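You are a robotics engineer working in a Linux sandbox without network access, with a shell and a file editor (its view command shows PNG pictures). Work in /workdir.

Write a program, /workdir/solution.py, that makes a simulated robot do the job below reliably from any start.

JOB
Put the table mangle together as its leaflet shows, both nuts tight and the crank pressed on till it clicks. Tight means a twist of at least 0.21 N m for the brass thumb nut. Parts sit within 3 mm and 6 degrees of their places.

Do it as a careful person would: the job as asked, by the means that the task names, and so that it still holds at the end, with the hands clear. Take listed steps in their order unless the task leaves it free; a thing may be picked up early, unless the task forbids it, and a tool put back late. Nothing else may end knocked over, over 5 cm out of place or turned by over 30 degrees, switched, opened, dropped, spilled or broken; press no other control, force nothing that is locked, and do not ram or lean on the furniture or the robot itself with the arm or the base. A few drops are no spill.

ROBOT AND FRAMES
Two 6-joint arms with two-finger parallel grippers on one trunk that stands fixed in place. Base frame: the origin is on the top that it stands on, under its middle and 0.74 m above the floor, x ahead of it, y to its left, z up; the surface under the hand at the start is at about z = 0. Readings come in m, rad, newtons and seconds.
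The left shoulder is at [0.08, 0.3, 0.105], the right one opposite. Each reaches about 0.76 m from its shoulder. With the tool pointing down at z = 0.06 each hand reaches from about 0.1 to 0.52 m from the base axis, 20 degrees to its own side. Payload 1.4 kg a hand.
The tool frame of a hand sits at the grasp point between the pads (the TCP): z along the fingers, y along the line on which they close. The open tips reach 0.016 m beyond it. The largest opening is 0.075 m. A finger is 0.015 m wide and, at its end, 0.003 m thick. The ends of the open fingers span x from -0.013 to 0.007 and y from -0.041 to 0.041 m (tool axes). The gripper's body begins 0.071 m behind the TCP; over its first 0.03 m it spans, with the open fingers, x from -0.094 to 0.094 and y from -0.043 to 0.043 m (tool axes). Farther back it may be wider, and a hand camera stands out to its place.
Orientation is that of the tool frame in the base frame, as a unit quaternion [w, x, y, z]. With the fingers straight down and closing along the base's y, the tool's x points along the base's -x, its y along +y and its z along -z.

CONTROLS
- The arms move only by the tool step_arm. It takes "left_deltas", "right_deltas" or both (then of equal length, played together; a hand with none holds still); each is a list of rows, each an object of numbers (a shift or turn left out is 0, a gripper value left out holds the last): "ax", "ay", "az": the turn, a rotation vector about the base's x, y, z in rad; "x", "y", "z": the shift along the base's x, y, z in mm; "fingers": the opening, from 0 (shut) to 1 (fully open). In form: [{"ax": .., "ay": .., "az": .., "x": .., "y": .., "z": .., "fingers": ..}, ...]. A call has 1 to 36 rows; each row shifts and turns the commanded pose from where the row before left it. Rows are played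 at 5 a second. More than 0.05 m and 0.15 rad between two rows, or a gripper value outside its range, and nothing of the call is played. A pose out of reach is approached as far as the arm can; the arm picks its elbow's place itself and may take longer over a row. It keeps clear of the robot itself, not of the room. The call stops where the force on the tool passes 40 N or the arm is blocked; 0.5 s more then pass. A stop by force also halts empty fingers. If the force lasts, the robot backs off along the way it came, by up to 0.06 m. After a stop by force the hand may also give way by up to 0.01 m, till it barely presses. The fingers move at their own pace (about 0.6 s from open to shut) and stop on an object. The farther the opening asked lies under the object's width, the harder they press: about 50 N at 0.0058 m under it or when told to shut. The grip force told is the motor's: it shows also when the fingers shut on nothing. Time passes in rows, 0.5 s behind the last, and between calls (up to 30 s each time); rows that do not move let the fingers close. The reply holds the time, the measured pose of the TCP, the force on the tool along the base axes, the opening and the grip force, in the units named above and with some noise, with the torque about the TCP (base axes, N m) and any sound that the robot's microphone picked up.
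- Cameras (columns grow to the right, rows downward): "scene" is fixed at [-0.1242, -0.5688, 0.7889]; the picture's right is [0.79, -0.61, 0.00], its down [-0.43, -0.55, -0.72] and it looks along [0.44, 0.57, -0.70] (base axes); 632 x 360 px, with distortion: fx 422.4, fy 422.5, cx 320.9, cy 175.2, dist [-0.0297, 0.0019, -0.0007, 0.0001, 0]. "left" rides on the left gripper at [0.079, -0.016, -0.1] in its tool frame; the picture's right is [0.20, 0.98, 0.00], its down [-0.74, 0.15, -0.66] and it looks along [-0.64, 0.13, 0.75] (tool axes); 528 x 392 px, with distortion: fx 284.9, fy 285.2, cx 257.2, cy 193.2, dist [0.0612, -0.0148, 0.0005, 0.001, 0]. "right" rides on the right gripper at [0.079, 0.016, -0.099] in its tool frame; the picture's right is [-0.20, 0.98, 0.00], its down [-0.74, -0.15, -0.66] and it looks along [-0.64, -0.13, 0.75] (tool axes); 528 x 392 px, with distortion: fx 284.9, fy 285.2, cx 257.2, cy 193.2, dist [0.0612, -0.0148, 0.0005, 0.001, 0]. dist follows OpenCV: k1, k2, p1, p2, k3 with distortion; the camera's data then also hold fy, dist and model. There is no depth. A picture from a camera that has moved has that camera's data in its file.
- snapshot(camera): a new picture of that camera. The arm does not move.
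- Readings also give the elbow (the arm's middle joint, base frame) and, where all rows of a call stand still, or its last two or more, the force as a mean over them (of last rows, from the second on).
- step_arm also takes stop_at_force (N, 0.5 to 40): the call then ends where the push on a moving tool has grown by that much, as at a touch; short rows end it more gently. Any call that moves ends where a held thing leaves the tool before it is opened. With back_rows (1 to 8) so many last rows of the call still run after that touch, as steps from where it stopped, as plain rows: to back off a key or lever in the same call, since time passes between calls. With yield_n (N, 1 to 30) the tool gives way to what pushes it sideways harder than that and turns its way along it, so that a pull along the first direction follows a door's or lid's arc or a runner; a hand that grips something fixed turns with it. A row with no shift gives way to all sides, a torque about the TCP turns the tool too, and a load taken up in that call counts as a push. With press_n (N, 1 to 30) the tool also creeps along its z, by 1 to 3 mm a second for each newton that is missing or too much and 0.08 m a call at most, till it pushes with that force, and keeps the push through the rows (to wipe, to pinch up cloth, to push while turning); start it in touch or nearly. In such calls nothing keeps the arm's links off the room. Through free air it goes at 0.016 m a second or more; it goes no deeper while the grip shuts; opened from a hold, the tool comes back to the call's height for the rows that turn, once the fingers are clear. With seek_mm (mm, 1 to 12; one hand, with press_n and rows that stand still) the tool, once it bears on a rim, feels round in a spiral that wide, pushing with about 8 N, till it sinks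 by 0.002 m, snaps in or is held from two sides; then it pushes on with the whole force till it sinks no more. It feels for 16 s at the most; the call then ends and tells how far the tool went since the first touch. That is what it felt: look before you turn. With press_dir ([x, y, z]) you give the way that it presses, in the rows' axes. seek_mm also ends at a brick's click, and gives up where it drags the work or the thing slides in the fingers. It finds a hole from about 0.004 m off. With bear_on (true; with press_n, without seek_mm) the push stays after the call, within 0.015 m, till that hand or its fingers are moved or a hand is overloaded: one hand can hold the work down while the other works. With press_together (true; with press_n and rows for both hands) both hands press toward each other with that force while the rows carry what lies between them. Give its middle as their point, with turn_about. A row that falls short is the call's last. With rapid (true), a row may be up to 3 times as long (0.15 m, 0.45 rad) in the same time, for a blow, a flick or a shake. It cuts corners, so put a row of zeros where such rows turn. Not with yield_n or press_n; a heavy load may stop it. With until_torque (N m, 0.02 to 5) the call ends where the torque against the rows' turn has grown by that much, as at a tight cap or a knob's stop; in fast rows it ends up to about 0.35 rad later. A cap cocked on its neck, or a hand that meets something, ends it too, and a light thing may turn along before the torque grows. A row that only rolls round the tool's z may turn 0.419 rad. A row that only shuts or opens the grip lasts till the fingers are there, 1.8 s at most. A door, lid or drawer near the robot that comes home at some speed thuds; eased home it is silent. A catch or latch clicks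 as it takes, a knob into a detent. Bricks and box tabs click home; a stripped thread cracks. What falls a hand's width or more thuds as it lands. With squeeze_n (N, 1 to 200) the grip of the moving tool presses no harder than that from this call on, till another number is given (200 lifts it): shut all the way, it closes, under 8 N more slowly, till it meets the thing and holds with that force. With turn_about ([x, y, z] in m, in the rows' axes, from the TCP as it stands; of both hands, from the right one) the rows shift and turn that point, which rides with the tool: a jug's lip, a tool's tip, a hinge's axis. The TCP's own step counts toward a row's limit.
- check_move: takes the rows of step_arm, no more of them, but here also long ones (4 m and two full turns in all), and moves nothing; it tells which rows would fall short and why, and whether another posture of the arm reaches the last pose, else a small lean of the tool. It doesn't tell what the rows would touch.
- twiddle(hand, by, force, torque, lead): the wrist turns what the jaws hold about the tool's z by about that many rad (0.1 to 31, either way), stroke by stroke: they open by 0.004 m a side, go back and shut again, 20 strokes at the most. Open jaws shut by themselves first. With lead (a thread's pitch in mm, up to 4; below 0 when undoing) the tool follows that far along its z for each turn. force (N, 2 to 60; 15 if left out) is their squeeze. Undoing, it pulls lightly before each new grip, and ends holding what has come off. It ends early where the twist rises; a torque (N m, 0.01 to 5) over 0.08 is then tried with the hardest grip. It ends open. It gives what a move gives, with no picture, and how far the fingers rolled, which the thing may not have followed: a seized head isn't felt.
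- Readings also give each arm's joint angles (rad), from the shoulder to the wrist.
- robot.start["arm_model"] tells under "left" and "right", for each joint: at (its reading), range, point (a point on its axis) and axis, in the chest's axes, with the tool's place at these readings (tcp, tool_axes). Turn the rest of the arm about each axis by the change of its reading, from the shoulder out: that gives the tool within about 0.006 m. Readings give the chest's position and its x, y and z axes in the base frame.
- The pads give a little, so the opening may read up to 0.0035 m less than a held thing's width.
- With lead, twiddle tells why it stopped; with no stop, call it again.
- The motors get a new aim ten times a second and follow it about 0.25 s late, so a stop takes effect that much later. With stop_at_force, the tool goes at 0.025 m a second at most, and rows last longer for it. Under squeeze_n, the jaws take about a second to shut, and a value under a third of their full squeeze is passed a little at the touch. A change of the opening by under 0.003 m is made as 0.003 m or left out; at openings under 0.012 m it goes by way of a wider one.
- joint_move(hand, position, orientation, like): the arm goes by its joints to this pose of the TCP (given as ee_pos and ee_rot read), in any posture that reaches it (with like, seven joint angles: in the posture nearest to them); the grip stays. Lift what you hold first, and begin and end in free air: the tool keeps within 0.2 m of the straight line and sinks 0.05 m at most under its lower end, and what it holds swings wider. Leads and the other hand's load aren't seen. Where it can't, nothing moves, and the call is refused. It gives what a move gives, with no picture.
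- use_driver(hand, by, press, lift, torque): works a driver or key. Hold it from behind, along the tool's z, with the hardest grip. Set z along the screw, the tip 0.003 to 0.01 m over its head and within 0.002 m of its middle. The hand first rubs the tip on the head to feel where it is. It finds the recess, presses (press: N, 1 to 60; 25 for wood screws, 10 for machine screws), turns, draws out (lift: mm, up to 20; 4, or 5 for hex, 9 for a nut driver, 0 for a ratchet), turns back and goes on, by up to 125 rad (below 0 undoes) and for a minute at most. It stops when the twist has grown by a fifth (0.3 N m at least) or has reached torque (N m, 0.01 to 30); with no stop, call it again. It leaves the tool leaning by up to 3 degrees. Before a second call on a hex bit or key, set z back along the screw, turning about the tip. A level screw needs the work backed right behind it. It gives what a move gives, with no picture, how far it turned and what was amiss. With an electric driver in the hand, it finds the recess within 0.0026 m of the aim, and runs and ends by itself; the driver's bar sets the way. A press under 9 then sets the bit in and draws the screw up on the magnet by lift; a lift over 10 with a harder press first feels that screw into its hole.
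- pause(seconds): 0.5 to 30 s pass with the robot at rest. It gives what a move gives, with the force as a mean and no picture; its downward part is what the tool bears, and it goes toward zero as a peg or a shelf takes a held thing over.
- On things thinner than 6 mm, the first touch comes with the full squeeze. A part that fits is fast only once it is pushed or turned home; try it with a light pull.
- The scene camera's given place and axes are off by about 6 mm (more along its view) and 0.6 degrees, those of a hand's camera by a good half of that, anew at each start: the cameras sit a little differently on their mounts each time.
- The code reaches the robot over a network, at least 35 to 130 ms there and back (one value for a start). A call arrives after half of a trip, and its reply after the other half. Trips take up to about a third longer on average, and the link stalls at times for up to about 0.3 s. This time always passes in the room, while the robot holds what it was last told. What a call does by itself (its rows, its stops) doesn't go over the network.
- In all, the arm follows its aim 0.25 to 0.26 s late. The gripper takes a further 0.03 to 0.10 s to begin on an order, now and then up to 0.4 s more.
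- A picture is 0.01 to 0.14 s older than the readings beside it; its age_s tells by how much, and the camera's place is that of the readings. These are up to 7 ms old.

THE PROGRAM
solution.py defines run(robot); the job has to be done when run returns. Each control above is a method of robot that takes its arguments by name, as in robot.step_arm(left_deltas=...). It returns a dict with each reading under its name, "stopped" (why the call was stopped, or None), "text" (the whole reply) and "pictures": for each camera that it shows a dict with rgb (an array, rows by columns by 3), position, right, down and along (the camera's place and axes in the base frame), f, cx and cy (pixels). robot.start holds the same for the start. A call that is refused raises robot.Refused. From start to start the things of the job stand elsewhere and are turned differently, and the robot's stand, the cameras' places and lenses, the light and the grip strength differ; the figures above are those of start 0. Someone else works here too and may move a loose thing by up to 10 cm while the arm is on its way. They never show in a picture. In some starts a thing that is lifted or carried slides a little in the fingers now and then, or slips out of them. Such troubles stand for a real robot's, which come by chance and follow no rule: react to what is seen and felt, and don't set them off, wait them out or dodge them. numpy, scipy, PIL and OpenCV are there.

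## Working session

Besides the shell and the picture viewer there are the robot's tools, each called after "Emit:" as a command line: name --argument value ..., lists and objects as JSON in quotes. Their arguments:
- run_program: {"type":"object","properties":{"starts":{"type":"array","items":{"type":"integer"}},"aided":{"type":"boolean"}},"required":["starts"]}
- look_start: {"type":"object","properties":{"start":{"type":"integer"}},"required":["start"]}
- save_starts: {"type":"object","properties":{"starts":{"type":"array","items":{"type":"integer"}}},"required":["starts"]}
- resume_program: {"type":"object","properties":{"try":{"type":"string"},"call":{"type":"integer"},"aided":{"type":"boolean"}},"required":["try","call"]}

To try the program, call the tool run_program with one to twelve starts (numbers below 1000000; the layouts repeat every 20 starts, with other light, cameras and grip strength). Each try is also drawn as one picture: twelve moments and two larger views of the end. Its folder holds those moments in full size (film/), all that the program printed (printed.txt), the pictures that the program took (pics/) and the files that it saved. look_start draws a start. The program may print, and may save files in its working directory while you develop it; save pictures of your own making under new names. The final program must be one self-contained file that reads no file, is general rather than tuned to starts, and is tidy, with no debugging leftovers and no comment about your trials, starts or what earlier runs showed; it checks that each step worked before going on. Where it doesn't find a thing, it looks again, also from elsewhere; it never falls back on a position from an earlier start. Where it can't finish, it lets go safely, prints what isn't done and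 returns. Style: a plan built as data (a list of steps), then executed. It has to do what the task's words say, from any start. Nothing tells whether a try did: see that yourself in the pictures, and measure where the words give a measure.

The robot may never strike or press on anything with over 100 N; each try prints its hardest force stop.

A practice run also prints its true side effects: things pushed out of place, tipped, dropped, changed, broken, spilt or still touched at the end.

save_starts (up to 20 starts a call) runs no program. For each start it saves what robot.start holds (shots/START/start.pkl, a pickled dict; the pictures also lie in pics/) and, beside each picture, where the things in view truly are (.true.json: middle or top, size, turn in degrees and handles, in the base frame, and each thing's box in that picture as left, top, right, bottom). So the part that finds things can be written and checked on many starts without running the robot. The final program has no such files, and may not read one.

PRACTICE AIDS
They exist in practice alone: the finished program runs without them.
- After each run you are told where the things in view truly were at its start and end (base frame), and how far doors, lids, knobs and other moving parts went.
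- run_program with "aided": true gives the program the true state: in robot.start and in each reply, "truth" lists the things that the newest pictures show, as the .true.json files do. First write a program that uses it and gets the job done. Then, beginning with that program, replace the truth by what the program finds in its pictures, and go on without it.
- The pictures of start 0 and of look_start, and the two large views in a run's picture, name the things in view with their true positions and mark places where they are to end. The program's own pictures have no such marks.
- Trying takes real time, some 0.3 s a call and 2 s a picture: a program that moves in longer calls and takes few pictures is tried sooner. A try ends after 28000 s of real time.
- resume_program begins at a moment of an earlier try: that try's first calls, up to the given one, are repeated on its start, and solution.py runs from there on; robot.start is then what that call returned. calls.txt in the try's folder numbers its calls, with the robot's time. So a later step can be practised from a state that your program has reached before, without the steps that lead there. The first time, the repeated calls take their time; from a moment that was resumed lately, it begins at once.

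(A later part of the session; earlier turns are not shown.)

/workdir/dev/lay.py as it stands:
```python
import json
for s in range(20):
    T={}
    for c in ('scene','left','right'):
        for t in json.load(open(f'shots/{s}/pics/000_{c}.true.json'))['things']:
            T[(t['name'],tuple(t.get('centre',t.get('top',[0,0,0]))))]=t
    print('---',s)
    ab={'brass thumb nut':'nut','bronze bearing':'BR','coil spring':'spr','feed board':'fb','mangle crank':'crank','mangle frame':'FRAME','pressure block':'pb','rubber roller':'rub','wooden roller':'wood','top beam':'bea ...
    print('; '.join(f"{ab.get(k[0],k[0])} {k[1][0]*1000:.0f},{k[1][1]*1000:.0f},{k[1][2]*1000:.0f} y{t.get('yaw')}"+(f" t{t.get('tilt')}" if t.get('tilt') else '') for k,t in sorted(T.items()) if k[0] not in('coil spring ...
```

```bash
cd /workdir && cat src/30_vision.py dev/vl.py dev/models.py
```

```text
# ----------------------------------------------------------------------------
# Pictures, and fitting solids to the edges in them
# ----------------------------------------------------------------------------

# hue from, hue to (degrees), saturation from, saturation to
COLOURS = {
    "green": (105, 168, 0.22, 2.0),
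    "blue": (203, 235, 0.42, 2.0),
    "wood": (20, 58, 0.14, 0.78),
    "bronze": (10, 35, 0.60, 2.0),
    "handle": (8, 32, 0.45, 2.0),
    "brass": (35, 56, 0.58, 2.0),
    "red": (-18, 11, 0.45, 2.0),
    "white": (-180, 180, -1.0, 0.17),
    "steel": (-180, 180, -1.0, 0.20),
    "grey": (-180, 180, -1.0, 0.16),
}
NEUTRAL = ("white", "steel", "grey")
GRIPPER_TINT = np.array([1.03, 1.0, 0.97], np.float32)
PROFILE_STEP = 0.5

Edges = namedtuple("Edges", "points owners pixels normals inner outer")


def sample(image, pixels):
    pixels = pixels.astype(np.float32)
    return cv2.remap(image, pixels[..., 0], pixels[..., 1], cv2.INTER_LINEAR,
                     borderMode=cv2.BORDER_REPLICATE)


class Shot:
    """A picture freed of distortion and colour cast, and its camera's pose as read."""

    def __init__(self, picture, on_hand=True):
        self.focal = np.array([picture["f"], picture.get("fy", picture["f"])])
        self.centre = np.array([picture["cx"], picture["cy"]])
        matrix = np.array([[self.focal[0], 0, self.centre[0]], [0, self.focal[1], self.centre[1]], [0, 0, 1]])
        rgb = np.asarray(picture["rgb"], np.float32)
        self.size = np.array(rgb.shape[1::-1])
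        maps = cv2.initUndistortRectifyMap(matrix, np.array(picture.get("dist", np.zeros(5)), float), None,
                                           matrix, rgb.shape[1::-1], cv2.CV_32FC1)
        covered = (maps[0] >= 0) & (maps[0] <= self.size[0] - 1) & (maps[1] >= 0) & (maps[1] <= self.size[1] - 1)
        self.margin = cv2.distanceTransform(np.pad(covered, 1).astype(np.uint8), cv2.DIST_L2, 3)[1:-1, 1:-1]
        if on_hand:
            body = rgb[-22:, 200:-200].reshape(-1, 3).mean(0)
            rgb = rgb * np.clip(body.mean() * GRIPPER_TINT / body, 0.85, 1.18)
        self.rgb = np.clip(cv2.remap(rgb, *maps, cv2.INTER_CUBIC, borderMode=cv2.BORDER_REPLICATE), 0, 290)
        smooth = cv2.GaussianBlur(self.rgb, (0, 0), 0.6)
        red, green, blue = smooth[..., 0], smooth[..., 1], smooth[..., 2]
        self.tone = np.dstack([(red + 2 * green + blue) / 4, 0.7 * (red - green), 0.35 * (red + green) - 0.7 * blue])
        self.hsv = cv2.cvtColor(cv2.GaussianBlur(self.rgb, (0, 0), 0.9) + 3, cv2.COLOR_RGB2HSV)
        self.masks = {}
        self.read = np.eye(4)
        axes = np.array([picture["right"], picture["down"], picture["along"]]).T
        self.read[:3, :3] = Rotation.from_matrix(axes).as_matrix()
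        self.read[:3, 3] = 1000 * np.asarray(picture["position"])

    def mask(self, colour):
        """How well each pixel goes with a colour, from 0 to 1."""
        if colour not in self.masks:
            low, high, pale, deep = COLOURS[colour]
            hue, saturation = self.hsv[..., 0], self.hsv[..., 1]
            off = np.abs((hue - (low + high) / 2 + 180) % 360 - 180) - (high - low) / 2
            fits = np.clip(0.5 + np.minimum(saturation - pale, deep - saturation) / 0.1, 0, 1)
            self.masks[colour] = fits if colour in NEUTRAL else fits * np.clip(0.5 - off / 8, 0, 1)
        return self.masks[colour]

    def project(self, points):
        return points[..., :2] / np.maximum(points[..., 2:], 1.0) * self.focal + self.centre

    def rays(self, pixels):
        flat = (np.asarray(pixels, float) - self.centre) / self.focal
        return unit(np.concatenate([flat, np.ones(flat.shape[:-1] + (1,))], -1))

    def shows(self, points, border=4):
        pixels = np.clip(self.project(points), 0, self.size - 1).astype(int)
        return (points[..., 2] > 25) & (self.margin[pixels[..., 1], pixels[..., 0]] > border)


def cast_all(placed, rays):
    """Depth and colour of the first solid along rays from the camera."""
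    depth, colour = np.full(len(rays), np.inf), np.full(len(rays), "", "U8")
    for solid, pose in placed:
        found, which = solid.cast(inverse(pose)[:3, 3], rays @ pose[:3, :3])
        nearer = found < depth
        depth[nearer], colour[nearer] = found[nearer], solid.colours[which[nearer]]
    return depth, colour


def visible_edges(shot, solid, pose, others=(), most=700, guard=2.5):
    """The edges of a solid that show, with the colours to be expected on their two sides."""
    points, tangents, owners = solid.edges(inverse(pose)[:3, 3])
    seen = apply(pose, points)
    pixels = shot.project(seen)
    along = shot.project(seen + 0.1 * tangents @ pose[:3, :3].T) - pixels
    distance = np.linalg.norm(seen, axis=1)
    foreshortening = np.linalg.norm(along, axis=1) * distance / (0.1 * shot.focal[0])
    rows = np.flatnonzero(shot.shows(seen) & (foreshortening > 0.25))
    rows = rows[cast_all([(solid, pose)], unit(seen[rows]))[0] > distance[rows] - 0.4]
    normals = unit(along[rows][:, ::-1] * (1, -1))

    def beside(gap):
        return shot.rays(np.vstack([pixels[rows] - gap * normals, pixels[rows] + gap * normals]))

    if len(others) and len(rows):
        free = (cast_all(others, beside(guard))[0].reshape(2, -1) > distance[rows] - 1.0).all(0)
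        rows, normals = rows[free], normals[free]
    if len(rows) > most:
        pick = np.random.default_rng(0).permutation(len(rows))[:most]
        rows, normals = rows[pick], normals[pick]
    inner, outer = cast_all([(solid, pose), *others], beside(1.8))[1].reshape(2, -1)
    real = (inner != outer) | ~solid.blended[owners[rows]]
    rows = rows[real]
    return Edges(points[rows], owners[rows], pixels[rows], normals[real], inner[real], outer[real])


def edge_profiles(shot, edges, reach):
    """Along each edge's normal: how strong a step there is, and how well its colours suit."""
    offsets = np.arange(-reach - 2, reach + 2.01, PROFILE_STEP)
    line = edges.pixels[:, None] + offsets[:, None] * edges.normals[:, None]
    tangent = edges.normals[:, None, ::-1] * (1, -1)
    tone = sum(sample(shot.tone, line + side * tangent) for side in (-1.0, 0.0, 1.0)) / 3
    step = tone[:, 5:-3] - tone[:, 3:-5]
    strength = np.linalg.norm(step, axis=2)
    level = tone[:, 4:-4, 0]
    suits = np.ones_like(strength)
    for colour in set(edges.inner) | set(edges.outer):
        for own, other, sign in ((edges.inner, edges.outer, 1), (edges.outer, edges.inner, -1)):
            rows = np.flatnonzero(own == colour)
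            if not len(rows) or colour == "":
                continue
            if colour == "hole":
                suits[rows] *= np.where(sign * step[rows, :, 0] > 0, 1.0, 0.2)
                continue
            member = sample(shot.mask(colour), line[rows])
            here, there = (member[:, :-8], member[:, 8:])[::sign]
            suits[rows] *= 0.12 + 0.88 * here
            differs = (other[rows] != colour) & (other[rows] != "hole")
            if colour not in NEUTRAL:
                suits[rows[differs]] *= 1 - np.where(other[rows[differs], None] == "", 0.7, 0.3) * there[differs]
    salient = strength ** 2 / (strength ** 2 + (2.5 + 0.035 * level) ** 2)
    peaks = np.zeros_like(suits)
    middle, before, after = strength[:, 1:-1], strength[:, :-2], strength[:, 2:]
    dominant = np.sqrt(strength / (cv2.dilate(strength, np.ones((1, 15), np.uint8)) + 1e-6))
    peaks[:, 1:-1] = ((middle >= before) & (middle > after)) * (salient * suits * dominant)[:, 1:-1]
    places = np.tile(offsets[4:-4], (len(peaks), 1))
    places[:, 1:-1] += PROFILE_STEP * np.clip(0.5 * (after - before) / np.maximum(2 * middle - before - after, 1e-6), -1, 1)
    return places, peaks


def pick_peaks(places, peaks, expected, spread):
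    """For each edge the place and the worth of the best step near where it is expected."""
    worth = peaks * np.exp(-0.5 * ((places - expected[:, None]) / spread) ** 2)
    rows, best = np.arange(len(peaks)), worth.argmax(1)
    return places[rows, best], peaks[rows, best] * (worth[rows, best] > 0.02)


Fit = namedtuple("Fit", "values information support count")


def fit_edges(shot, placing, covariance, others=(), start=None, rounds=4, most=700):
    """Find the values for which placing(values), a list of (solid, pose in the camera), suits the picture.

    The values are expected round zero with the given covariance. The result tells how much the picture
    alone says about them, and which share of the edges in view were found where they belong.
    """
    size = len(covariance)
    prior = np.linalg.inv(covariance)
    values = np.zeros(size) if start is None else np.array(start, float)
    root = np.linalg.cholesky(covariance)
    generator = np.random.default_rng(1)
    information, support, count = np.zeros((size, size)), 0.0, 0
    for index in range(rounds):
        placed = placing(values)
        nudged = [placing(values + 1e-3 * root[:, k]) for k in range(size)]
        found, slopes = [], []
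        for k, (solid, pose) in enumerate(placed):
            edges = visible_edges(shot, solid, pose, [*placed[:k], *placed[k + 1:], *others], most // len(placed))
            found.append(edges)
            slopes.append(np.stack([((shot.project(apply(near[k][1], edges.points)) - edges.pixels)
                                     * edges.normals).sum(1) / 1e-3 for near in nudged], 1))
        edges = Edges(*(np.concatenate(part) for part in zip(*found)))
        count = len(edges.points)
        if count < 8:
            return Fit(values, np.zeros((size, size)), 0.0, count)
        slope = np.vstack(slopes) @ np.linalg.inv(root)
        scale = (1.0, 0.3)[index] if index < min(2, rounds - 2) else 0.0
        reach = int(np.clip(2.8 * scale * np.percentile(np.linalg.norm(slope @ root, axis=1), 80), 5, 60))
        places, peaks = edge_profiles(shot, edges, reach)
        change = np.zeros(size)
        if scale:
            change = search_peaks(peaks, reach, slope, scale * root, values, prior, generator)
        for spread in (2.5, 1.6, 1.1, 0.9) if index < rounds - 1 else (1.1, 0.9, 0.9):
            target, worth = pick_peaks(places, peaks, slope @ change, spread)
            weight = worth / (1 + ((target - slope @ change) / (0.55 * spread)) ** 2) ** 2
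            information = slope.T @ (slope * weight[:, None]) / 0.7 ** 2
            change = np.linalg.solve(information + prior, slope.T @ (weight * target) / 0.7 ** 2 - prior @ values)
        support = float((worth * (np.abs(target - slope @ change) < 1.1)).mean())
        values = values + change
    return Fit(values, information, support, count)


def search_peaks(peaks, reach, slope, root, values, prior, generator):
    """Random search for the change of the values that lays most edges on steps."""
    rows = generator.permutation(len(peaks))[:260]
    peaks, slope = peaks[rows].astype(np.float32), slope[rows]
    changes = generator.normal(size=(1500, len(values))) @ root.T
    changes[0] = 0
    blur = max(1.2, reach / 9)
    for _ in range(7):
        half = int(2.5 * blur / PROFILE_STEP)
        bell = np.exp(-0.5 * (np.arange(-half, half + 1) * PROFILE_STEP / blur) ** 2).astype(np.float32)
        field = np.exp(cv2.dilate(np.log(peaks + 1e-3), np.ones((1, 3), np.uint8)))
        field = np.minimum(cv2.filter2D(field, -1, bell[None] / 3, borderType=cv2.BORDER_CONSTANT), 1.0)
        field[:, [0, -1]] = field.mean() / 2
        columns = np.clip((changes @ slope.T + reach) / PROFILE_STEP + 0.5, 0, field.shape[1] - 1).astype(int)
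        total = values + changes
        score = field[np.arange(len(rows)), columns].mean(1) - 0.004 * ((total @ prior) * total).sum(1)
        best = changes[np.argsort(-score)[:25]]
        root = root * 0.62
        changes = np.repeat(best, 30, 0) + generator.normal(size=(750, len(values))) @ root.T * 0.6
        changes[:25] = best
        blur = max(0.9, blur * 0.7)
    return best[0]
import sys,pickle,time,json
from scipy.optimize import least_squares
for f in('src/10_geometry.py','src/30_vision.py','dev/models.py'): exec(open(f).read())
np.set_printoptions(precision=2,suppress=True,linewidth=170)
def MOUNT(h):
    s=1 if h=='right' else -1
    T=np.eye(4);T[:3,:3]=Rotation.from_euler('xyz',[-41.107,0,90+s*11.7],degrees=True).as_matrix();T[:3,3]=79.2,16*s,-99.6;return T
def draw(shot,items,sc=2,crop=None,gamma=.75,resid=True):
    im=cv2.resize((255*np.clip(shot.rgb[::-1,::-1,::-1]/255,0,1)**gamma).astype(np.uint8),None,fx=sc,fy=sc,interpolation=cv2.INTER_CUBIC)
    for e in items:
        if not len(e.points): continue
        pl,pk=edge_profiles(shot,e,5);t,w=pick_peaks(pl,pk,np.zeros(len(pl)),1.5)
        for u,tt,ww in zip(shot.size-1-e.pixels,t,w):
            c=(255,0,255) if ww>.3 and abs(tt)<.8 else ((0,255,255) if ww>.3 else (255,255,0))
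            q=np.round((u+.5)*sc-.5).astype(int);im[max(q[1],0):q[1]+1+(sc>1.6),max(q[0],0):q[0]+1+(sc>1.6)]=c
    if crop is not None: im=im[int(crop[1]*sc):int(crop[3]*sc),int(crop[0]*sc):int(crop[2]*sc)]
    return im
def tile(ims,cols,out='v/a.png'):
    h=max(i.shape[0] for i in ims); w=max(i.shape[1] for i in ims)
    ims=[cv2.copyMakeBorder(i,0,h-i.shape[0],0,w-i.shape[1],0) for i in ims]
    while len(ims)%cols: ims.append(np.zeros_like(ims[0]))
    cv2.imwrite(out,np.vstack([np.hstack(ims[i:i+cols]) for i in range(0,len(ims),cols)]))
def cov(*s): return np.diag(np.square(s))
def dimfit(build,D,free,views,iters=4,sig=3.,spreads=(3,2,1.5,1,1,1,1,1)):
    """views: dict(shot, pose (obj in cam), cov 6x6 (about obj origin), others, pose0 prior); joint fit of dims and poses"""
    D=dict(D);D0=dict(D)
    for it in range(iters):
        S=build(D);Sp=[build({**D,k:D[k]+.01}) for k in free];A=[];n=len(free);N=n+6*len(views)
        H=np.zeros((N,N));b=np.zeros(N);sup=[]
        for vi,v in enumerate(views):
            sh=v['shot'];T=v['pose'];Sv=S;Spv=Sp
            if 'wrap' in v: Sv=v['wrap'](S);Spv=[v['wrap'](q) for q in Sp]
            e=visible_edges(sh,Sv,T,v.get('others',()),2000)
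            if len(e.points)<5: continue
            J=np.zeros((len(e.points),N))
            for k,q in enumerate(Spv):
                P=e.points.copy()
                for o in np.unique(e.owners):
                    a,c=Sv.pieces[o].corners,q.pieces[o].corners
                    if np.abs(a-c).max()<1e-9: continue
                    m=e.owners==o
                    if isinstance(Sv.pieces[o],Rod):
                        M=np.linalg.lstsq(np.c_[a,np.ones(len(a))],c,rcond=None)[0];P[m]=np.c_[P[m],np.ones(m.sum())]@M
                    else:
                        ii,jj=np.triu_indices(len(a),1);sd=a[jj]-a[ii];t=((P[m][:,None]-a[ii])*sd).sum(2)/np.maximum((sd*sd).sum(1),1e-9)
                        dd=np.linalg.norm(a[ii]+np.clip(t,0,1)[...,None]*sd-P[m][:,None],axis=2);bb=dd.argmin(1);t=t[np.arange(len(bb)),bb][:,None]
                        P[m]=c[ii[bb]]*(1-t)+c[jj[bb]]*t
                J[:,k]=((sh.project(apply(T,P))-e.pixels)*e.normals).sum(1)/.01
            for k in range(6):
                J[:,n+6*vi+k]=((sh.project(apply(T@motion(np.eye(6)[k]*1e-4),e.points))-e.pixels)*e.normals).sum(1)/1e-4
            pl,pk=edge_profiles(sh,e,8);sp=spreads[it];t,w=pick_peaks(pl,pk,np.zeros(len(pl)),sp*1.2);sup.append((w*(abs(t)<1)).mean());w=w/(1+(t/(.7*sp))**2)/.5
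            H+=J.T@(J*w[:,None]);b+=J.T@(w*t)
        for vi,v in enumerate(views):
            s=slice(n+6*vi,n+6*vi+6);Pi=np.linalg.inv(v['cov']);H[s,s]+=Pi;b[s]-=Pi@as_motion(inverse(v.setdefault('pose0',v['pose']))@v['pose'])
        for k,f in enumerate(free): H[k,k]+=1/sig**2;b[k]-=(D[f]-D0[f])/sig**2
        x=np.linalg.solve(H,b)
        for k,f in enumerate(free): D[f]+=x[k]
        for vi,v in enumerate(views): v['pose']=v['pose']@motion(x[n+6*vi:n+6*vi+6])
    sd=np.sqrt(np.diag(np.linalg.inv(H)))
    print('support',np.round(sup,2));print(' '.join(f'{f}={D[f]:.2f}({sd[k]:.2f})' for k,f in enumerate(free)))
    return D
def m_frame(d):
    g='green';r=d['br'];a,b=d['bx']-r,d['by']-r;P=[box((-a,a),(-b,b),(0,d['bz']),g,True)]
    for s in(-1,1): P+=[Rod((s*a,-b,d['bz']-r),(s*a,b,d['bz']-r),r,g,True),Rod((-a,s*b,d['bz']-r),(a,s*b,d['bz']-r),r,g,True)]
    for s in(-1,1):
        yi,yo,ci,co=s*d['yi'],s*d['yo'],s*d['ci'],s*d['co']
        P.append(box((-d['cx'],d['cx']),(yi,yo),(d['bz'],d['fz']),g))
        for t in(-1,1):
            P.append(box((t*d['cx'],t*d['px']),(yi,yo),(d['bz'],d['pz']),g))
            P.append(box((t*d['sx'],t*d['cx']),(yi,ci),(d['fz'],d['pz']),g))
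            P.append(box((t*d['sx'],t*d['cx']),(co,yo),(d['fz'],d['pz']),g))
            P.append(prism([(t*d['px'],d['bz']),(t*d['gx'],d['bz']),(t*d['px'],d['gz'])],(yi,yo),g))
            P.append(Rod((t*d['ax'],s*d['ay'],d['pz']),(t*d['ax'],s*d['ay'],d['az']),d['ar'],'steel'))
            T=shift(t*d['qx'],s*d['qy'],d['qz'])@turn(Y,t*d['qa']*DEG)
            P.append(box((-t*d['q1'],t*d['q2']),(-d['q3'],d['q3']),(-d['q4'],0),g).moved(T))
            P.append(Rod((0,0,0),(0,0,d['nh']),d['nr'],'steel').moved(T))
            P.append(Rod((t*d['kx'],s*d['qy'],d['bz']),(t*d['kx'],s*d['qy'],d['qz']-d['q4']),d['kr'],g,True))
        P.append(Rod((-s*d['ax'],s*d['ay'],d['az']),(-s*d['ax'],s*d['ay'],d['tz']),d['tr'],'steel'))
    return Solid(P,3.5)
D_frame=dict(bx=65,by=145,bz=12,yi=114,yo=139,ci=118,co=135,cx=14.5,px=30,sx=6.5,fz=45,pz=128,lz=128,gx=52,gz=45,gi=114,go=139,ax=22.4,ay=126.5,az=155.5,ar=6,
  qx=45,qy=75.8,qz=67,qa=18,q1=20,q2=20,q3=10,q4=3,nh=10,nr=3.5,kx=45,kr=6.5,tz=182,tr=3)
D_frame.update(bx=77,bz=11,pz=123,lz=123,qa=0,qx=48.5,kx=48.5,qz=67,q1=22,q2=22,q3=8,kr=6.5,ci=118.5,co=134.5,yi=115,gi=115,yo=138,go=138)
def m_finger(d,s):
    # s=+1: finger on tool +y, pad plane at y=0
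    tip=[(d['tx'],d['t0'],d['tz']),(d['tx'],d['t1'],d['tz']),(d['fx'],d['t0'],d['fz']),(d['fx'],d['t1'],d['fz'])]
    def sect(z,y1,xn):
        k=(z-d['fz'])/(-57-d['fz']);xf=d['fx']+k*(d['bx']-d['fx']);y0=d['t0']+k*(d['b0']-d['t0'])
        return [(x,y,z) for x in(xn,xf) for y in(y0,y1)]
    knee=sect(d['kz'],d['k1'],d['kx']);base=sect(d['oz'],d['b1'],d['nx']);top=[(x,y,-64) for x in(d['nx'],d['bx']) for y in(d['b0']+1,d['b1'])]
    return [Hull(np.array(c)*(1,s,1),'grey') for c in(tip+knee,knee+base+top)]
D_finger=dict(tx=7,t0=0,t1=3,tz=15,fx=-5,fz=15,bx=-62,b0=3,kz=-10,k1=6.5,kx=7,oz=-54,b1=24,nx=7)
D_finger.update(tx=6,t1=3.3,tz=14.3,fx=-8.8,fz=10.3,bx=-70,b0=4.3,kz=-12.4,k1=8.3,kx=6,oz=-53.7,b1=25.5,nx=6)
BODY=Solid([box((-94,12),(-75,75),(-110,-62),'grey')],50)
D_finger.update(tx=7.9,t0=-.8,t1=2.4,tz=13.2,fx=-6,fz=9.8,bx=-68,b0=3.1,kz=-13,k1=7.2,kx=7.7,oz=-55.1,b1=24.5,nx=7.9)
def notched(d,z0,z1,c):
    # block from z0 (plain face) to z1 (notched face)
    s=np.sign(z1-z0);a,b,w,n=d['a'],d['b'],d['w'],d['n']
    P=[box((-a,a),(-b,b),(z0,z1-s*n),c)]
    for t in(-1,1):
        P.append(prism([(t*a,z1-s*n),(t*a,z1-s*n*.62),(t*w*.74,z1-s*n*.62),(t*w*.25,z1-s*n)],(-b,b),c))
        P.append(prism([(t*a,z1-s*n*.62),(t*a,z1),(t*w,z1),(t*w*.74,z1-s*n*.62)],(-b,b),c))
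    return P
def m_bearing(d): return Solid(notched(d,0,d['h'],'bronze'),1.3)
D_bearing=dict(a=13.5,b=7.5,h=24,w=6.5,n=6)
def m_block(d): return Solid(notched(d,d['h'],0,'white')+[Rod((0,0,d['h']),(0,0,d['ph']),d['pr'],'white')],1.3)
D_block=dict(a=13.5,b=7.5,h=27,w=6.5,n=6,ph=38,pr=4.5)
def m_spring(d): return Solid([Rod((0,0,0),(0,0,d['h']),d['r'],'red'),bore((0,0,d['h']),Z,d['ri'])],1.3)
D_spring=dict(h=26,r=8.2,ri=5.8)
def m_nut(d): return Solid([Rod((0,0,d['z0']),(0,0,d['h']),d['r'],'brass'),Rod((0,0,0),(0,0,d['z0']),d['rc'],'brass'),bore((0,0,d['h']),Z,d['ri'])],1.5)
D_nut=dict(h=16,r=14,z0=5,rc=7,ri=3)
def m_roller(d,c):
    P=[Rod((0,-d['l'],0),(0,d['l'],0),d['r'],c),Rod((0,d['l'],0),(0,d['e1'],0),d['s'],'steel'),Rod((0,-d['l'],0),(0,-d['e2'],0),d['s'],'steel')]
    if c=='blue': P.append(Rod((0,-d['e2'],0),(0,-d['e3'],0),d['s3'],'steel'))
    return Solid(P,3)
D_wood=dict(l=110,r=22,s=6,e1=140,e2=140);D_rubber=dict(l=110,r=22,s=6,e1=140,e2=145,e3=162,s3=5)
def m_beam(d):
    g='green';P=[box((-d['w'],d['w']),(-d['l'],d['l']),(0,d['t']),g),Hull([(x,s*y,z) for x in(-d['rw'],d['rw']) for s in(-1,1) for y,z in((d['r0'],d['t']),(d['r1'],d['h']))],g)]
    return Solid(P+[bore((-s*d['hx'],s*d['hy'],d['t']),Z,d['hr']) for s in(-1,1)],3)
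D_beam=dict(w=30,l=138,t=10,rw=6,r0=80,r1=45,h=32,hx=22.5,hy=125,hr=3.8)
def m_board(d):
    c='wood';P=[box((-d['w'],d['w']),(-d['l'],d['l']),(0,d['t']),c),box((d['r0'],d['r1']),(-d['rl'],d['rl']),(d['t'],d['h']),c)]
    return Solid(P+[bore((d['hx'],s*d['hy'],d['t']),Z,d['hr']) for s in(-1,1)],2.5)
D_board=dict(w=25,l=100,t=8,r0=15,r1=25,rl=55,h=22,hx=0,hy=75,hr=5)
def m_crank(d):
    # origin: mouth of the bore, shaft axis y, hub toward -y, arm toward +x
    g='green';A=d['A']
    P=[Rod((0,0,0),(0,-d['hl'],0),d['hr'],g),box((0,d['al']),(-d['a0'],-d['a1']),(-d['aw'],d['aw']),g),bore((0,0,0),Y,d['br'])]
    ring=lambda y,r:[(A+r*math.cos(a),y,r*math.sin(a)) for a in np.arange(8)*math.pi/4]
    P+=[Rod((A,-d['a1'],0),(A,-d['g1'],0),d['r1'],'handle'),Rod((A,-d['g1'],0),(A,-d['g2'],0),d['r2'],'handle'),Rod((A,-d['g2'],0),(A,-d['g3'],0),d['r3'],'handle')]
    return Solid(P,1.8)
D_crank=dict(hl=26,hr=11,al=70,a0=16,a1=24,aw=6,br=5,A=62,g1=40,g2=66,g3=76,r1=7.5,r2=10,r3=8)

D_frame.update(br=4,bx=77.5,by=145,bz=13,yi=112.5,yo=135.6,ci=115.7,co=132.3,cx=14.2,px=30.6,sx=6.6,fz=49,pz=122.7,gx=55.7,gz=47,ax=22.5,ay=124,az=156,ar=6.1,qx=48.4,qy=75,qz=66.5,q1=16.5,q2=24,q3=8.8,q4=4,nh=12.5,nr=3.5,kx=48,kr=6.9,tr=2.9)
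```

```bash
cd /workdir && cat dev/xlib.py dev/e4.py; python3 dev/lay.py
```

```text
import numpy as np, cv2, os, time, pickle, math
from scipy.spatial.transform import Rotation as Rot
np.set_printoptions(precision=4,suppress=True,linewidth=170)
DOWN=np.diag([-1.,1,-1])
def Rz(a): c,s=math.cos(a),math.sin(a); return np.array([[c,-s,0],[s,c,0],[0,0,1.]])
def Ry(a): c,s=math.cos(a),math.sin(a); return np.array([[c,0,s],[0,1.,0],[-s,0,c]])
def Rx(a): c,s=math.cos(a),math.sin(a); return np.array([[1.,0,0],[0,c,-s],[0,s,c]])
def rz(a): return Rz(np.radians(a))
def ry(a): return Ry(np.radians(a))
def rx(a): return Rx(np.radians(a))
def pose(r,h):
    q=r[h+'_ee_rot']; return np.array(r[h+'_ee_pos']),Rot.from_quat([q[1],q[2],q[3],q[0]]).as_matrix()
SIDE={'left':1,'right':-1}
L1,L2,BEND=0.264,math.hypot(.245,.06),math.atan2(.06,.245)
LO=np.array([-2.58,-1.535,0.035,-1.535,-1.535,-2.059]);HI=np.array([2.58,2.059,3.054,1.535,1.535,2.059])
def joints(r,h):
    q=r[h+'_joint angles'];s=-SIDE[h]
    return np.array([s*q[0],q[1],q[3],q[4],s*(q[5]-np.pi/2),s*q[6]])
def fk(h,q,full=False):
    b=np.array([.06,.3*SIDE[h],0]);Z=Rz(q[0])
    u=lambda a:Z@np.array([math.sin(a),0,math.cos(a)])
    S=b+Z@np.array([.02,0,.105]);E=S+L1*u(q[1]);P=E+L2*u(q[1]+q[2]-BEND);f=q[1]+q[2]+q[3];W=P+.074*u(f)
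    R=Z@Ry(f)@Rx(q[4])@Rz(q[5]);p=W+R@np.array([.044,0,.1664])
    return (p,R,np.array([S,E,P,W])) if full else (p,R)
def ik(h,p,R):
    W=p-R@np.array([.044,0,.1664])-np.array([.06,.3*SIDE[h],.105])
    t=math.atan2(W[1],W[0]);M=Rz(-t)@R
    a=-math.asin(np.clip(M[1,2],-1,1));f=math.atan2(M[0,2],M[2,2])%(2*np.pi);b=math.atan2(M[1,0],M[1,1])
    r=math.hypot(W[0],W[1])-.02-.074*math.sin(f);z=W[2]-.074*math.cos(f)
    c=(r*r+z*z-L1*L1-L2*L2)/(2*L1*L2)
    if abs(c)>1: return None
    e=math.acos(c);q2=math.atan2(r,z)-math.atan2(L2*math.sin(e),L1+L2*c)
    return np.array([t,q2,e+BEND,f-q2-e-BEND,a,b])
def margin(q):
    if q is None: return -9
    return min((q-LO).min(),(HI-q).min(),q[2]-BEND-.25)
CAM={'right':(np.array([.079,.016,-.099]),np.array([[-.2,.98,0],[-.74,-.15,-.66],[-.64,-.13,.75]]).T),
     'left':(np.array([.079,-.016,-.1]),np.array([[.2,.98,0],[-.74,.15,-.66],[-.64,.13,.75]]).T)}
class X:
    def __init__(s,robot):
        s.robot=robot; s.r=robot.start; s.log=[]
    def play(s,h,poses,f=None,**kw):
        p0,R0=fk(h,joints(s.r,h)); rows=[]
        for p,R in poses:
            d=p-p0;w=Rot.from_matrix(R@R0.T).as_rotvec();p0,R0=p,R
            row=dict(x=d[0]*1e3,y=d[1]*1e3,z=d[2]*1e3,ax=w[0],ay=w[1],az=w[2])
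            if f is not None: row['fingers']=f
            rows.append(row)
        for i in range(0,len(rows),36):
            s.r=s.robot.step_arm(**{h+'_deltas':rows[i:i+36]},**kw)
            if s.r['stopped']: break
        p1,R1=pose(s.r,h)
        print(h,'go',np.round(p,4),'err mm',np.round((p1-p)*1e3,1),'deg',np.round(np.degrees(Rot.from_matrix(R1@R.T).as_rotvec()),1),s.r['stopped'],s.r[h+'_ft_force'],s.r['clock'])
        return s.r
    def jpath(s,h,q0,q1):
        for n in range(1,200):
            P=[fk(h,q0+(q1-q0)*k/n) for k in range(n+1)]
            if all(np.linalg.norm(a[0]-b[0])<.04 and Rot.from_matrix(a[1]@b[1].T).magnitude()<.13 for a,b in zip(P,P[1:])): return P[1:]
    def goq(s,h,qs,f=None,**kw):
        q0=joints(s.r,h);P=[]
        for q in qs: P+=s.jpath(h,q0,np.array(q));q0=np.array(q)
        return s.play(h,P,f,**kw)
    def go(s,h,p,R,f=None,step=.04,**kw):
        p0,R0=fk(h,joints(s.r,h));p=np.array(p)
        w=Rot.from_matrix(R@R0.T).as_rotvec()
        n=int(max(1,np.ceil(np.linalg.norm(p-p0)/step),np.ceil(np.linalg.norm(w)/0.13)))
        return s.play(h,[(p0+(p-p0)*k/n,Rot.from_rotvec(w*k/n).as_matrix()@R0) for k in range(1,n+1)],f,**kw)
    def snap(s,h,tag=''):
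        s.r=s.robot.pause(seconds=0.5)
        r=s.robot.snapshot(camera=h)
        s.log.append(dict(h=h,tag=tag,pic=r['pictures'][h],r={k:v for k,v in s.r.items() if k not in('pictures','text')},truth=r.get('truth')))
        return r
    def save(s): pickle.dump(s.log,open('log.pkl','wb'))
# crude planner for exploration
def grip_pts():
    P=[[x,y,z] for x in(-.013,.007) for y in(-.041,0,.041) for z in(.016,-.01)]
    P+=[[x,y,-.04] for x in(-.04,.01) for y in(-.06,0,.06)]
    P+=[[x,y,z] for x in(-.094,-.04,.02) for y in(-.075,-.03,.03,.075) for z in(-.071,-.11)]
    P+=[[x,y,z] for x in(.05,.1) for y in(-.04,.04) for z in(-.09,-.13)]
    P+=[[-.044+x,y,z] for x in(-.04,.04) for y in(-.04,.04) for z in(-.15,-.19)]
    return np.array(P)
GP=grip_pts()
def clear(h,q,boxes):
    p,R,J=fk(h,q,True);P=GP@R.T+p
    A=np.array([J[i]+(J[i+1]-J[i])*t for i in(1,2) for t in(0,.25,.5,.75,1)])
    rad=np.r_[np.zeros(len(P)),np.full(len(A),.045)];P=np.vstack([P,A])
    m=(P[:,2]-rad).min()
    for c,Rb,hs in boxes:
        d=np.abs((P-c)@Rb)-hs
        m=min(m,(np.linalg.norm(np.maximum(d,0),axis=1)+np.minimum(d.max(1),0)-rad).min())
    return m
def free(h,a,b,boxes,m):
    n=int(np.abs(a-b).max()/.04)+2
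    return all(clear(h,a+(b-a)*t,boxes)>m for t in np.linspace(0,1,n)[1:])
def route(h,a,b,boxes,m=.012):
    if free(h,a,b,boxes,m): return [b]
    rng=np.random.default_rng(0)
    for k in range(3000):
        v=(a+b)/2+rng.normal(size=6)*(.15+k/3000)+[0,-.2,0,-.2,0,0]
        if margin(v)>.05 and free(h,a,v,boxes,m) and free(h,v,b,boxes,m): return [v,b]
    return None
def view(h,target,az,el,dist,boxes,px=(0,-.25),m=.02):
    """joints that put target at image place px seen from direction az/el (direction of looking)"""
    c,C=CAM[h];ray=C@np.array([px[0],px[1],1]);ray/=np.linalg.norm(ray)
    d=rz(az)@ry(el)@np.array([1.,0,0]);R0=Rot.align_vectors([d],[ray])[0].as_matrix();best=None
    for k in range(72):
        R=Rot.from_rotvec(d*k*np.pi/36).as_matrix()@R0;p=np.array(target)-d*dist-R@c;q=ik(h,p,R)
        if margin(q)<.06 or abs(q[0])>1.9: continue
        cl=clear(h,q,boxes)
        if cl<m: continue
        sc=abs(q[5])*.5+abs(q[4])-min(cl,.05)*20
        if best is None or sc<best[0]: best=sc,q
    return None if best is None else best[1]
def run(robot):
    x=X(robot)
    T={t['name']:t for t in robot.start['truth']}
    f=T['mangle frame'];F=np.array([*f['centre'][:2],0]);Rf=rz(f['yaw']+90);y0=F[1];x0=F[0]
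    boxes=[(F+Rf@[0,s*.125,.091],Rf,np.array([.035,.015,.091])) for s in(-1,1)]+[(F+[0,0,.04],Rf,np.array([.075,.145,.04])),
      (np.array([x0-.19,y0,.03]),rz(0),np.array([.3,.6,.03])),(np.array([x0+.18,y0+.46,.12]),ry(20),np.array([.04,.22,.14])),(np.array([x0-.09,y0-.57,.05]),rz(0),np.array([.14,.14,.06])),(np.array([0,0,.4]),rz(0),np.array([.08,.08,.4]))]
    rng=np.random.default_rng(int(y0*1e3)%1000);home=np.array([0,0,1.3,1.4,0,0])
    x.goq('right',route('right',joints(x.r,'right'),home,boxes,.0));x.goq('left',route('left',joints(x.r,'left'),home+[.5,0,0,0,0,0],boxes,.0))
    for h in('right','left'):
        for g in(1,.6,.3):
            x.r=robot.step_arm(**{h+'_deltas':[{'fingers':g}]});x.snap(h,'fing')
        x.r=robot.step_arm(**{h+'_deltas':[{'fingers':1}]})
        n=0
        for k in range(20000):
            t=F+Rf@[rng.uniform(-.03,.03),rng.uniform(-.13,.13),rng.uniform(.04,.14)]
            R=rz(rng.uniform(-180,180))@ry(rng.uniform(0,50))@rz(rng.uniform(-180,180))@DOWN
            c,C=CAM[h];p=t-R@C@np.array([0,-.15,1])*rng.uniform(.17,.32)-R@c;q=ik(h,p,R)
            if margin(q)<.06 or clear(h,q,boxes)<.022: continue
            r=route(h,joints(x.r,h),q,boxes,.015)
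            if r is None: continue
            x.goq(h,r);x.snap(h,'frame');x.log[-1]['from']=r[-2] if len(r)>1 else None;n+=1
            if n==16: break
        x.goq(h,route(h,joints(x.r,h),home+[.5*SIDE[h],0,0,0,0,0],boxes,.0))
    if abs(y0-.012)<.002:
        p=np.array([.33,-.09,.25]);x.goq('right',[ik('right',p,rz(37)@ry(-22)@DOWN)])
        q0=joints(x.r,'right')
        q=view('left',p+[0,0,.06],-85,5,.30,boxes,px=(0,-.35));print(q)
        x.goq('left',route('left',joints(x.r,'left'),q,boxes))
        for b in(-2,-.9,.65,2):
            q0[5]=b;x.goq('right',[q0]);x.snap('left','grip')
    x.log[0]['frame']=f
    x.save()
--- 0
nut 400,-283,12 y-82.0; nut 410,-354,12 y-82.0; BR 223,-271,16 y109.0; BR 236,-321,16 y-101.0; fb 323,235,15 y-2.0; fb 326,315,15 y-2.0; crank 473,-309,15 y7.0 t90; FRAME 441,12,91 y-87.0; pb 295,-297,23 y-82.0; pb 305,-368,23 y-82.0; rub 289,-29,32 y7.0 t90; stray 364,-324,6 y-82.0; beam 330,407,20 y-2.0; wood 212,-27,32 y7.0 t90
--- 1
nut 412,-426,12 y-90.0; nut 412,-354,12 y-90.0; BR 223,-489,12 y-123.0; BR 248,-354,16 y-90.0; fb 357,202,15 y-3.0; fb 362,282,15 y-3.0; ltray 362,292,6 y-93.0; crank 480,-390,15 y-1.0 t90; FRAME 453,-21,91 y-90.0; pb 306,-426,23 y-90.0; pb 306,-354,23 y-90.0; rub 295,-57,32 y14.0 t90; beam 367,373,20 y-3.0; wood 219,-65,32 y14.0 t90
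--- 2
nut 420,-334,12 y-94.0; nut 425,-262,12 y-94.0; BR 238,-443,12 y8.0; BR 256,-323,16 y-94.0; fb 317,310,15 y5.0; fb 325,230,15 y5.0; crank 490,-302,15 y-5.0 t90; FRAME 434,7,91 y-91.0; pb 314,-327,23 y-94.0; pb 319,-255,23 y-94.0; rub 291,-20,32 y6.0 t90; stray 381,-295,6 y-94.0; beam 309,401,20 y5.0; wood 214,-17,32 y6.0 t90
--- 3
nut 371,-88,12 y-89.0; BR 64,-136,12 y-105.0; BR 185,-204,12 y97.0; fb 276,480,15 y-4.0; fb 281,560,15 y-4.0; FRAME 402,251,91 y-95.0; pb 264,-17,23 y-89.0; pb 265,-89,23 y-89.0; roller rest 225,232,18 y-92.0; rub 262,220,32 y-2.0 t90; stray 329,-53,6 y-89.0; beam 287,652,20 y-4.0; wood 186,233,32 y-2.0 t90; yellow t-shirt 333,-301,32 yNone
--- 4
nut 377,-356,12 y-89.0; nut 379,-428,12 y-89.0; BR 65,-453,12 y176.0; BR 202,-370,16 y-142.0; fb 276,221,15 y-1.0; fb 277,301,15 y-1.0; ltray 277,311,6 y-91.0; crank 446,-390,15 y0.0 t90; FRAME 390,-33,91 y-93.0; pb 271,-358,23 y-89.0; pb 273,-430,23 y-89.0; rub 241,-118,32 y6.0 t90; beam 278,393,20 y-1.0; wood 164,-115,32 y6.0 t90
--- 5
nut 430,-282,12 y-91.0; nut 431,-210,12 y-91.0; BR 161,-303,12 y120.0; BR 265,-242,16 y8.0; fb 315,337,15 y-3.0; fb 319,417,15 y-3.0; crank 499,-246,15 y-2.0 t90; FRAME 446,106,91 y-89.0; pb 324,-281,23 y-91.0; pb 325,-209,23 y-91.0; rub 308,38,32 y0.0 t90; stray 389,-245,6 y-91.0; beam 323,509,20 y-3.0; wood 232,49,32 y0.0 t90
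--- 6
nut 412,-276,12 y-90.0; nut 412,-204,12 y-90.0; BR 154,-276,12 y77.0; BR 251,-297,16 y-119.0; fb 356,354,15 y-1.0; fb 357,434,15 y-1.0; crank 480,-240,15 y-1.0 t90; FRAME 454,116,91 y-96.0; pb 306,-276,23 y-90.0; pb 306,-204,23 y-90.0; rub 288,106,32 y0.0 t90; stray 370,-240,6 y-90.0; beam 358,526,20 y-1.0; wood 212,117,32 y0.0 t90
--- 7
nut 424,-93,12 y-87.0; nut 427,-165,12 y-87.0; BR 123,-177,12 y146.0; BR 145,-227,12 y-163.0; fb 368,567,15 y1.0; fb 369,487,15 y1.0; crank 494,-126,15 y2.0 t90; FRAME 444,204,91 y-85.0; pb 318,-98,23 y-87.0; pb 321,-170,23 y-87.0; rub 303,192,32 y-1.0 t90; beam 366,659,20 y1.0; wood 228,205,32 y-1.0 t90; yellow t-shirt 383,-351,32 yNone
--- 8
nut 355,-279,12 y-92.0; nut 358,-207,12 y-92.0; BR 204,-293,16 y142.0; BR 204,-167,16 y-72.0; fb 285,369,15 y-4.0; fb 291,449,15 y-4.0; crank 424,-245,15 y-3.0 t90; FRAME 391,123,91 y-87.0; pb 249,-275,23 y-92.0; pb 252,-203,23 y-92.0; rub 254,49,32 y1.0 t90; stray 315,-241,6 y-92.0; beam 297,540,20 y-4.0; wood 178,58,32 y1.0 t90
--- 9
nut 392,-306,12 y-86.0; nut 396,-378,12 y-86.0; BR 127,-430,12 y-131.0; BR 225,-352,16 y129.0; fb 301,352,15 y5.0; fb 309,272,15 y5.0; crank 462,-337,15 y3.0 t90; FRAME 452,24,91 y-87.0; pb 286,-313,23 y-86.0; pb 291,-385,23 y-86.0; rub 288,11,32 y13.0 t90; stray 352,-345,6 y-86.0; beam 293,444,20 y5.0; wood 211,5,32 y13.0 t90
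--- 10
nut 412,-376,12 y-90.0; nut 412,-304,12 y-90.0; BR 258,-288,16 y41.0; fb 370,250,15 y0.0; fb 413,317,15 y-2.0; ltray 370,340,6 y-90.0; crank 480,-340,15 y-1.0 t90; FRAME 445,26,91 y-88.0; pb 306,-376,23 y-90.0; pb 306,-304,23 y-90.0; rub 285,-44,32 y-7.0 t90; stray 370,-340,6 y-90.0; beam 370,422,20 y0.0; wood 211,-24,32 y-7.0 t90
--- 11
nut 409,-266,12 y-93.0; nut 412,-194,12 y-93.0; BR 156,-339,12 y-38.0; BR 246,-160,16 y85.0; fb 315,424,15 y11.0; fb 329,345,15 y11.0; crank 479,-233,15 y-4.0 t90; FRAME 445,110,91 y-87.0; pb 303,-262,23 y-93.0; pb 306,-190,23 y-93.0; rub 295,42,32 y1.0 t90; stray 369,-229,6 y-93.0; beam 298,514,20 y11.0; wood 219,52,32 y1.0 t90
--- 12
nut 423,-280,12 y-88.0; nut 426,-352,12 y-88.0; BR 262,-356,16 y-136.0; fb 313,245,15 y-2.0; fb 316,325,15 y-2.0; ltray 317,335,6 y-92.0; crank 493,-313,15 y1.0 t90; FRAME 450,30,91 y-91.0; pb 317,-284,23 y-88.0; pb 320,-356,23 y-88.0; rub 304,-2,32 y3.0 t90; stray 383,-318,6 y-88.0; beam 320,417,20 y-2.0; wood 228,5,32 y3.0 t90
--- 13
nut 391,-408,12 y-90.0; nut 391,-336,12 y-90.0; BR 120,-473,12 y-102.0; BR 235,-357,16 y83.0; fb 319,218,15 y-6.0; fb 327,297,15 y-6.0; ltray 328,307,6 y-96.0; crank 459,-372,15 y-1.0 t90; FRAME 450,-48,91 y-97.0; pb 285,-408,23 y-90.0; pb 285,-336,23 y-90.0; rub 296,-90,32 y5.0 t90; beam 336,389,20 y-6.0; wood 219,-86,32 y5.0 t90
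--- 14
nut 422,-262,12 y-91.0; nut 423,-190,12 y-91.0; BR 154,-305,12 y151.0; BR 258,-258,16 y-91.0; fb 333,447,15 y3.0; fb 337,367,15 y3.0; crank 491,-227,15 y-2.0 t90; FRAME 433,121,91 y-89.0; pb 316,-259,23 y-91.0; pb 318,-187,23 y-91.0; rub 300,58,32 y0.0 t90; stray 381,-225,6 y-91.0; beam 329,539,20 y3.0; wood 224,70,32 y0.0 t90
--- 15
nut 435,-171,12 y-78.0; nut 450,-241,12 y-78.0; BR 148,-294,12 y-33.0; BR 207,-362,12 y-97.0; fb 350,348,15 y-1.0; fb 352,428,15 y-1.0; crank 509,-191,15 y11.0 t90; FRAME 450,120,91 y-97.0; pb 331,-193,23 y-78.0; pb 347,-264,23 y-78.0; rub 286,74,32 y-3.0 t90; stray 402,-215,6 y-78.0; beam 353,520,20 y-1.0; wood 211,90,32 y-3.0 t90
--- 16
nut 400,-234,12 y-82.0; nut 410,-305,12 y-82.0; BR 235,-294,16 y108.0; BR 254,-359,16 y-172.0; fb 343,388,15 y7.0; fb 353,309,15 y7.0; crank 473,-260,15 y7.0 t90; FRAME 453,54,91 y-82.0; pb 295,-248,23 y-82.0; pb 305,-320,23 y-82.0; rub 306,38,32 y0.0 t90; stray 364,-276,6 y-82.0; beam 331,479,20 y7.0; wood 230,50,32 y0.0 t90
--- 17
nut 405,-369,12 y-97.0; nut 413,-297,12 y-97.0; BR 129,-425,12 y-10.0; BR 260,-297,16 y-173.0; fb 363,249,15 y-1.0; fb 364,329,15 y-1.0; crank 477,-341,15 y-8.0 t90; FRAME 453,-23,91 y-95.0; pb 299,-356,23 y-97.0; pb 308,-285,23 y-97.0; rub 291,6,32 y-1.0 t90; stray 367,-328,6 y-97.0; beam 366,421,20 y-1.0; wood 215,19,32 y-1.0 t90
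--- 18
nut 368,-434,12 y-90.0; nut 368,-362,12 y-90.0; BR 102,-426,12 y-4.0; BR 204,-362,16 y-90.0; fb 276,314,15 y-4.0; fb 294,233,15 y0.0; ltray 295,323,6 y-90.0; crank 436,-397,15 y-1.0 t90; FRAME 392,-15,91 y-87.0; pb 262,-434,23 y-90.0; pb 262,-362,23 y-90.0; rub 241,-39,32 y-2.0 t90; beam 295,405,20 y0.0; wood 166,-25,32 y-2.0 t90
--- 19
nut 399,-364,12 y-97.0; nut 408,-293,12 y-97.0; BR 154,-452,12 y-11.0; BR 254,-461,12 y5.0; fb 331,264,15 y7.0; fb 359,335,15 y4.0; ltray 359,345,6 y-86.0; crank 471,-337,15 y-8.0 t90; FRAME 452,24,91 y-96.0; pb 294,-351,23 y-97.0; pb 303,-279,23 y-97.0; rub 304,1,32 y2.0 t90; beam 352,426,20 y4.0; wood 227,10,32 y2.0 t90
```

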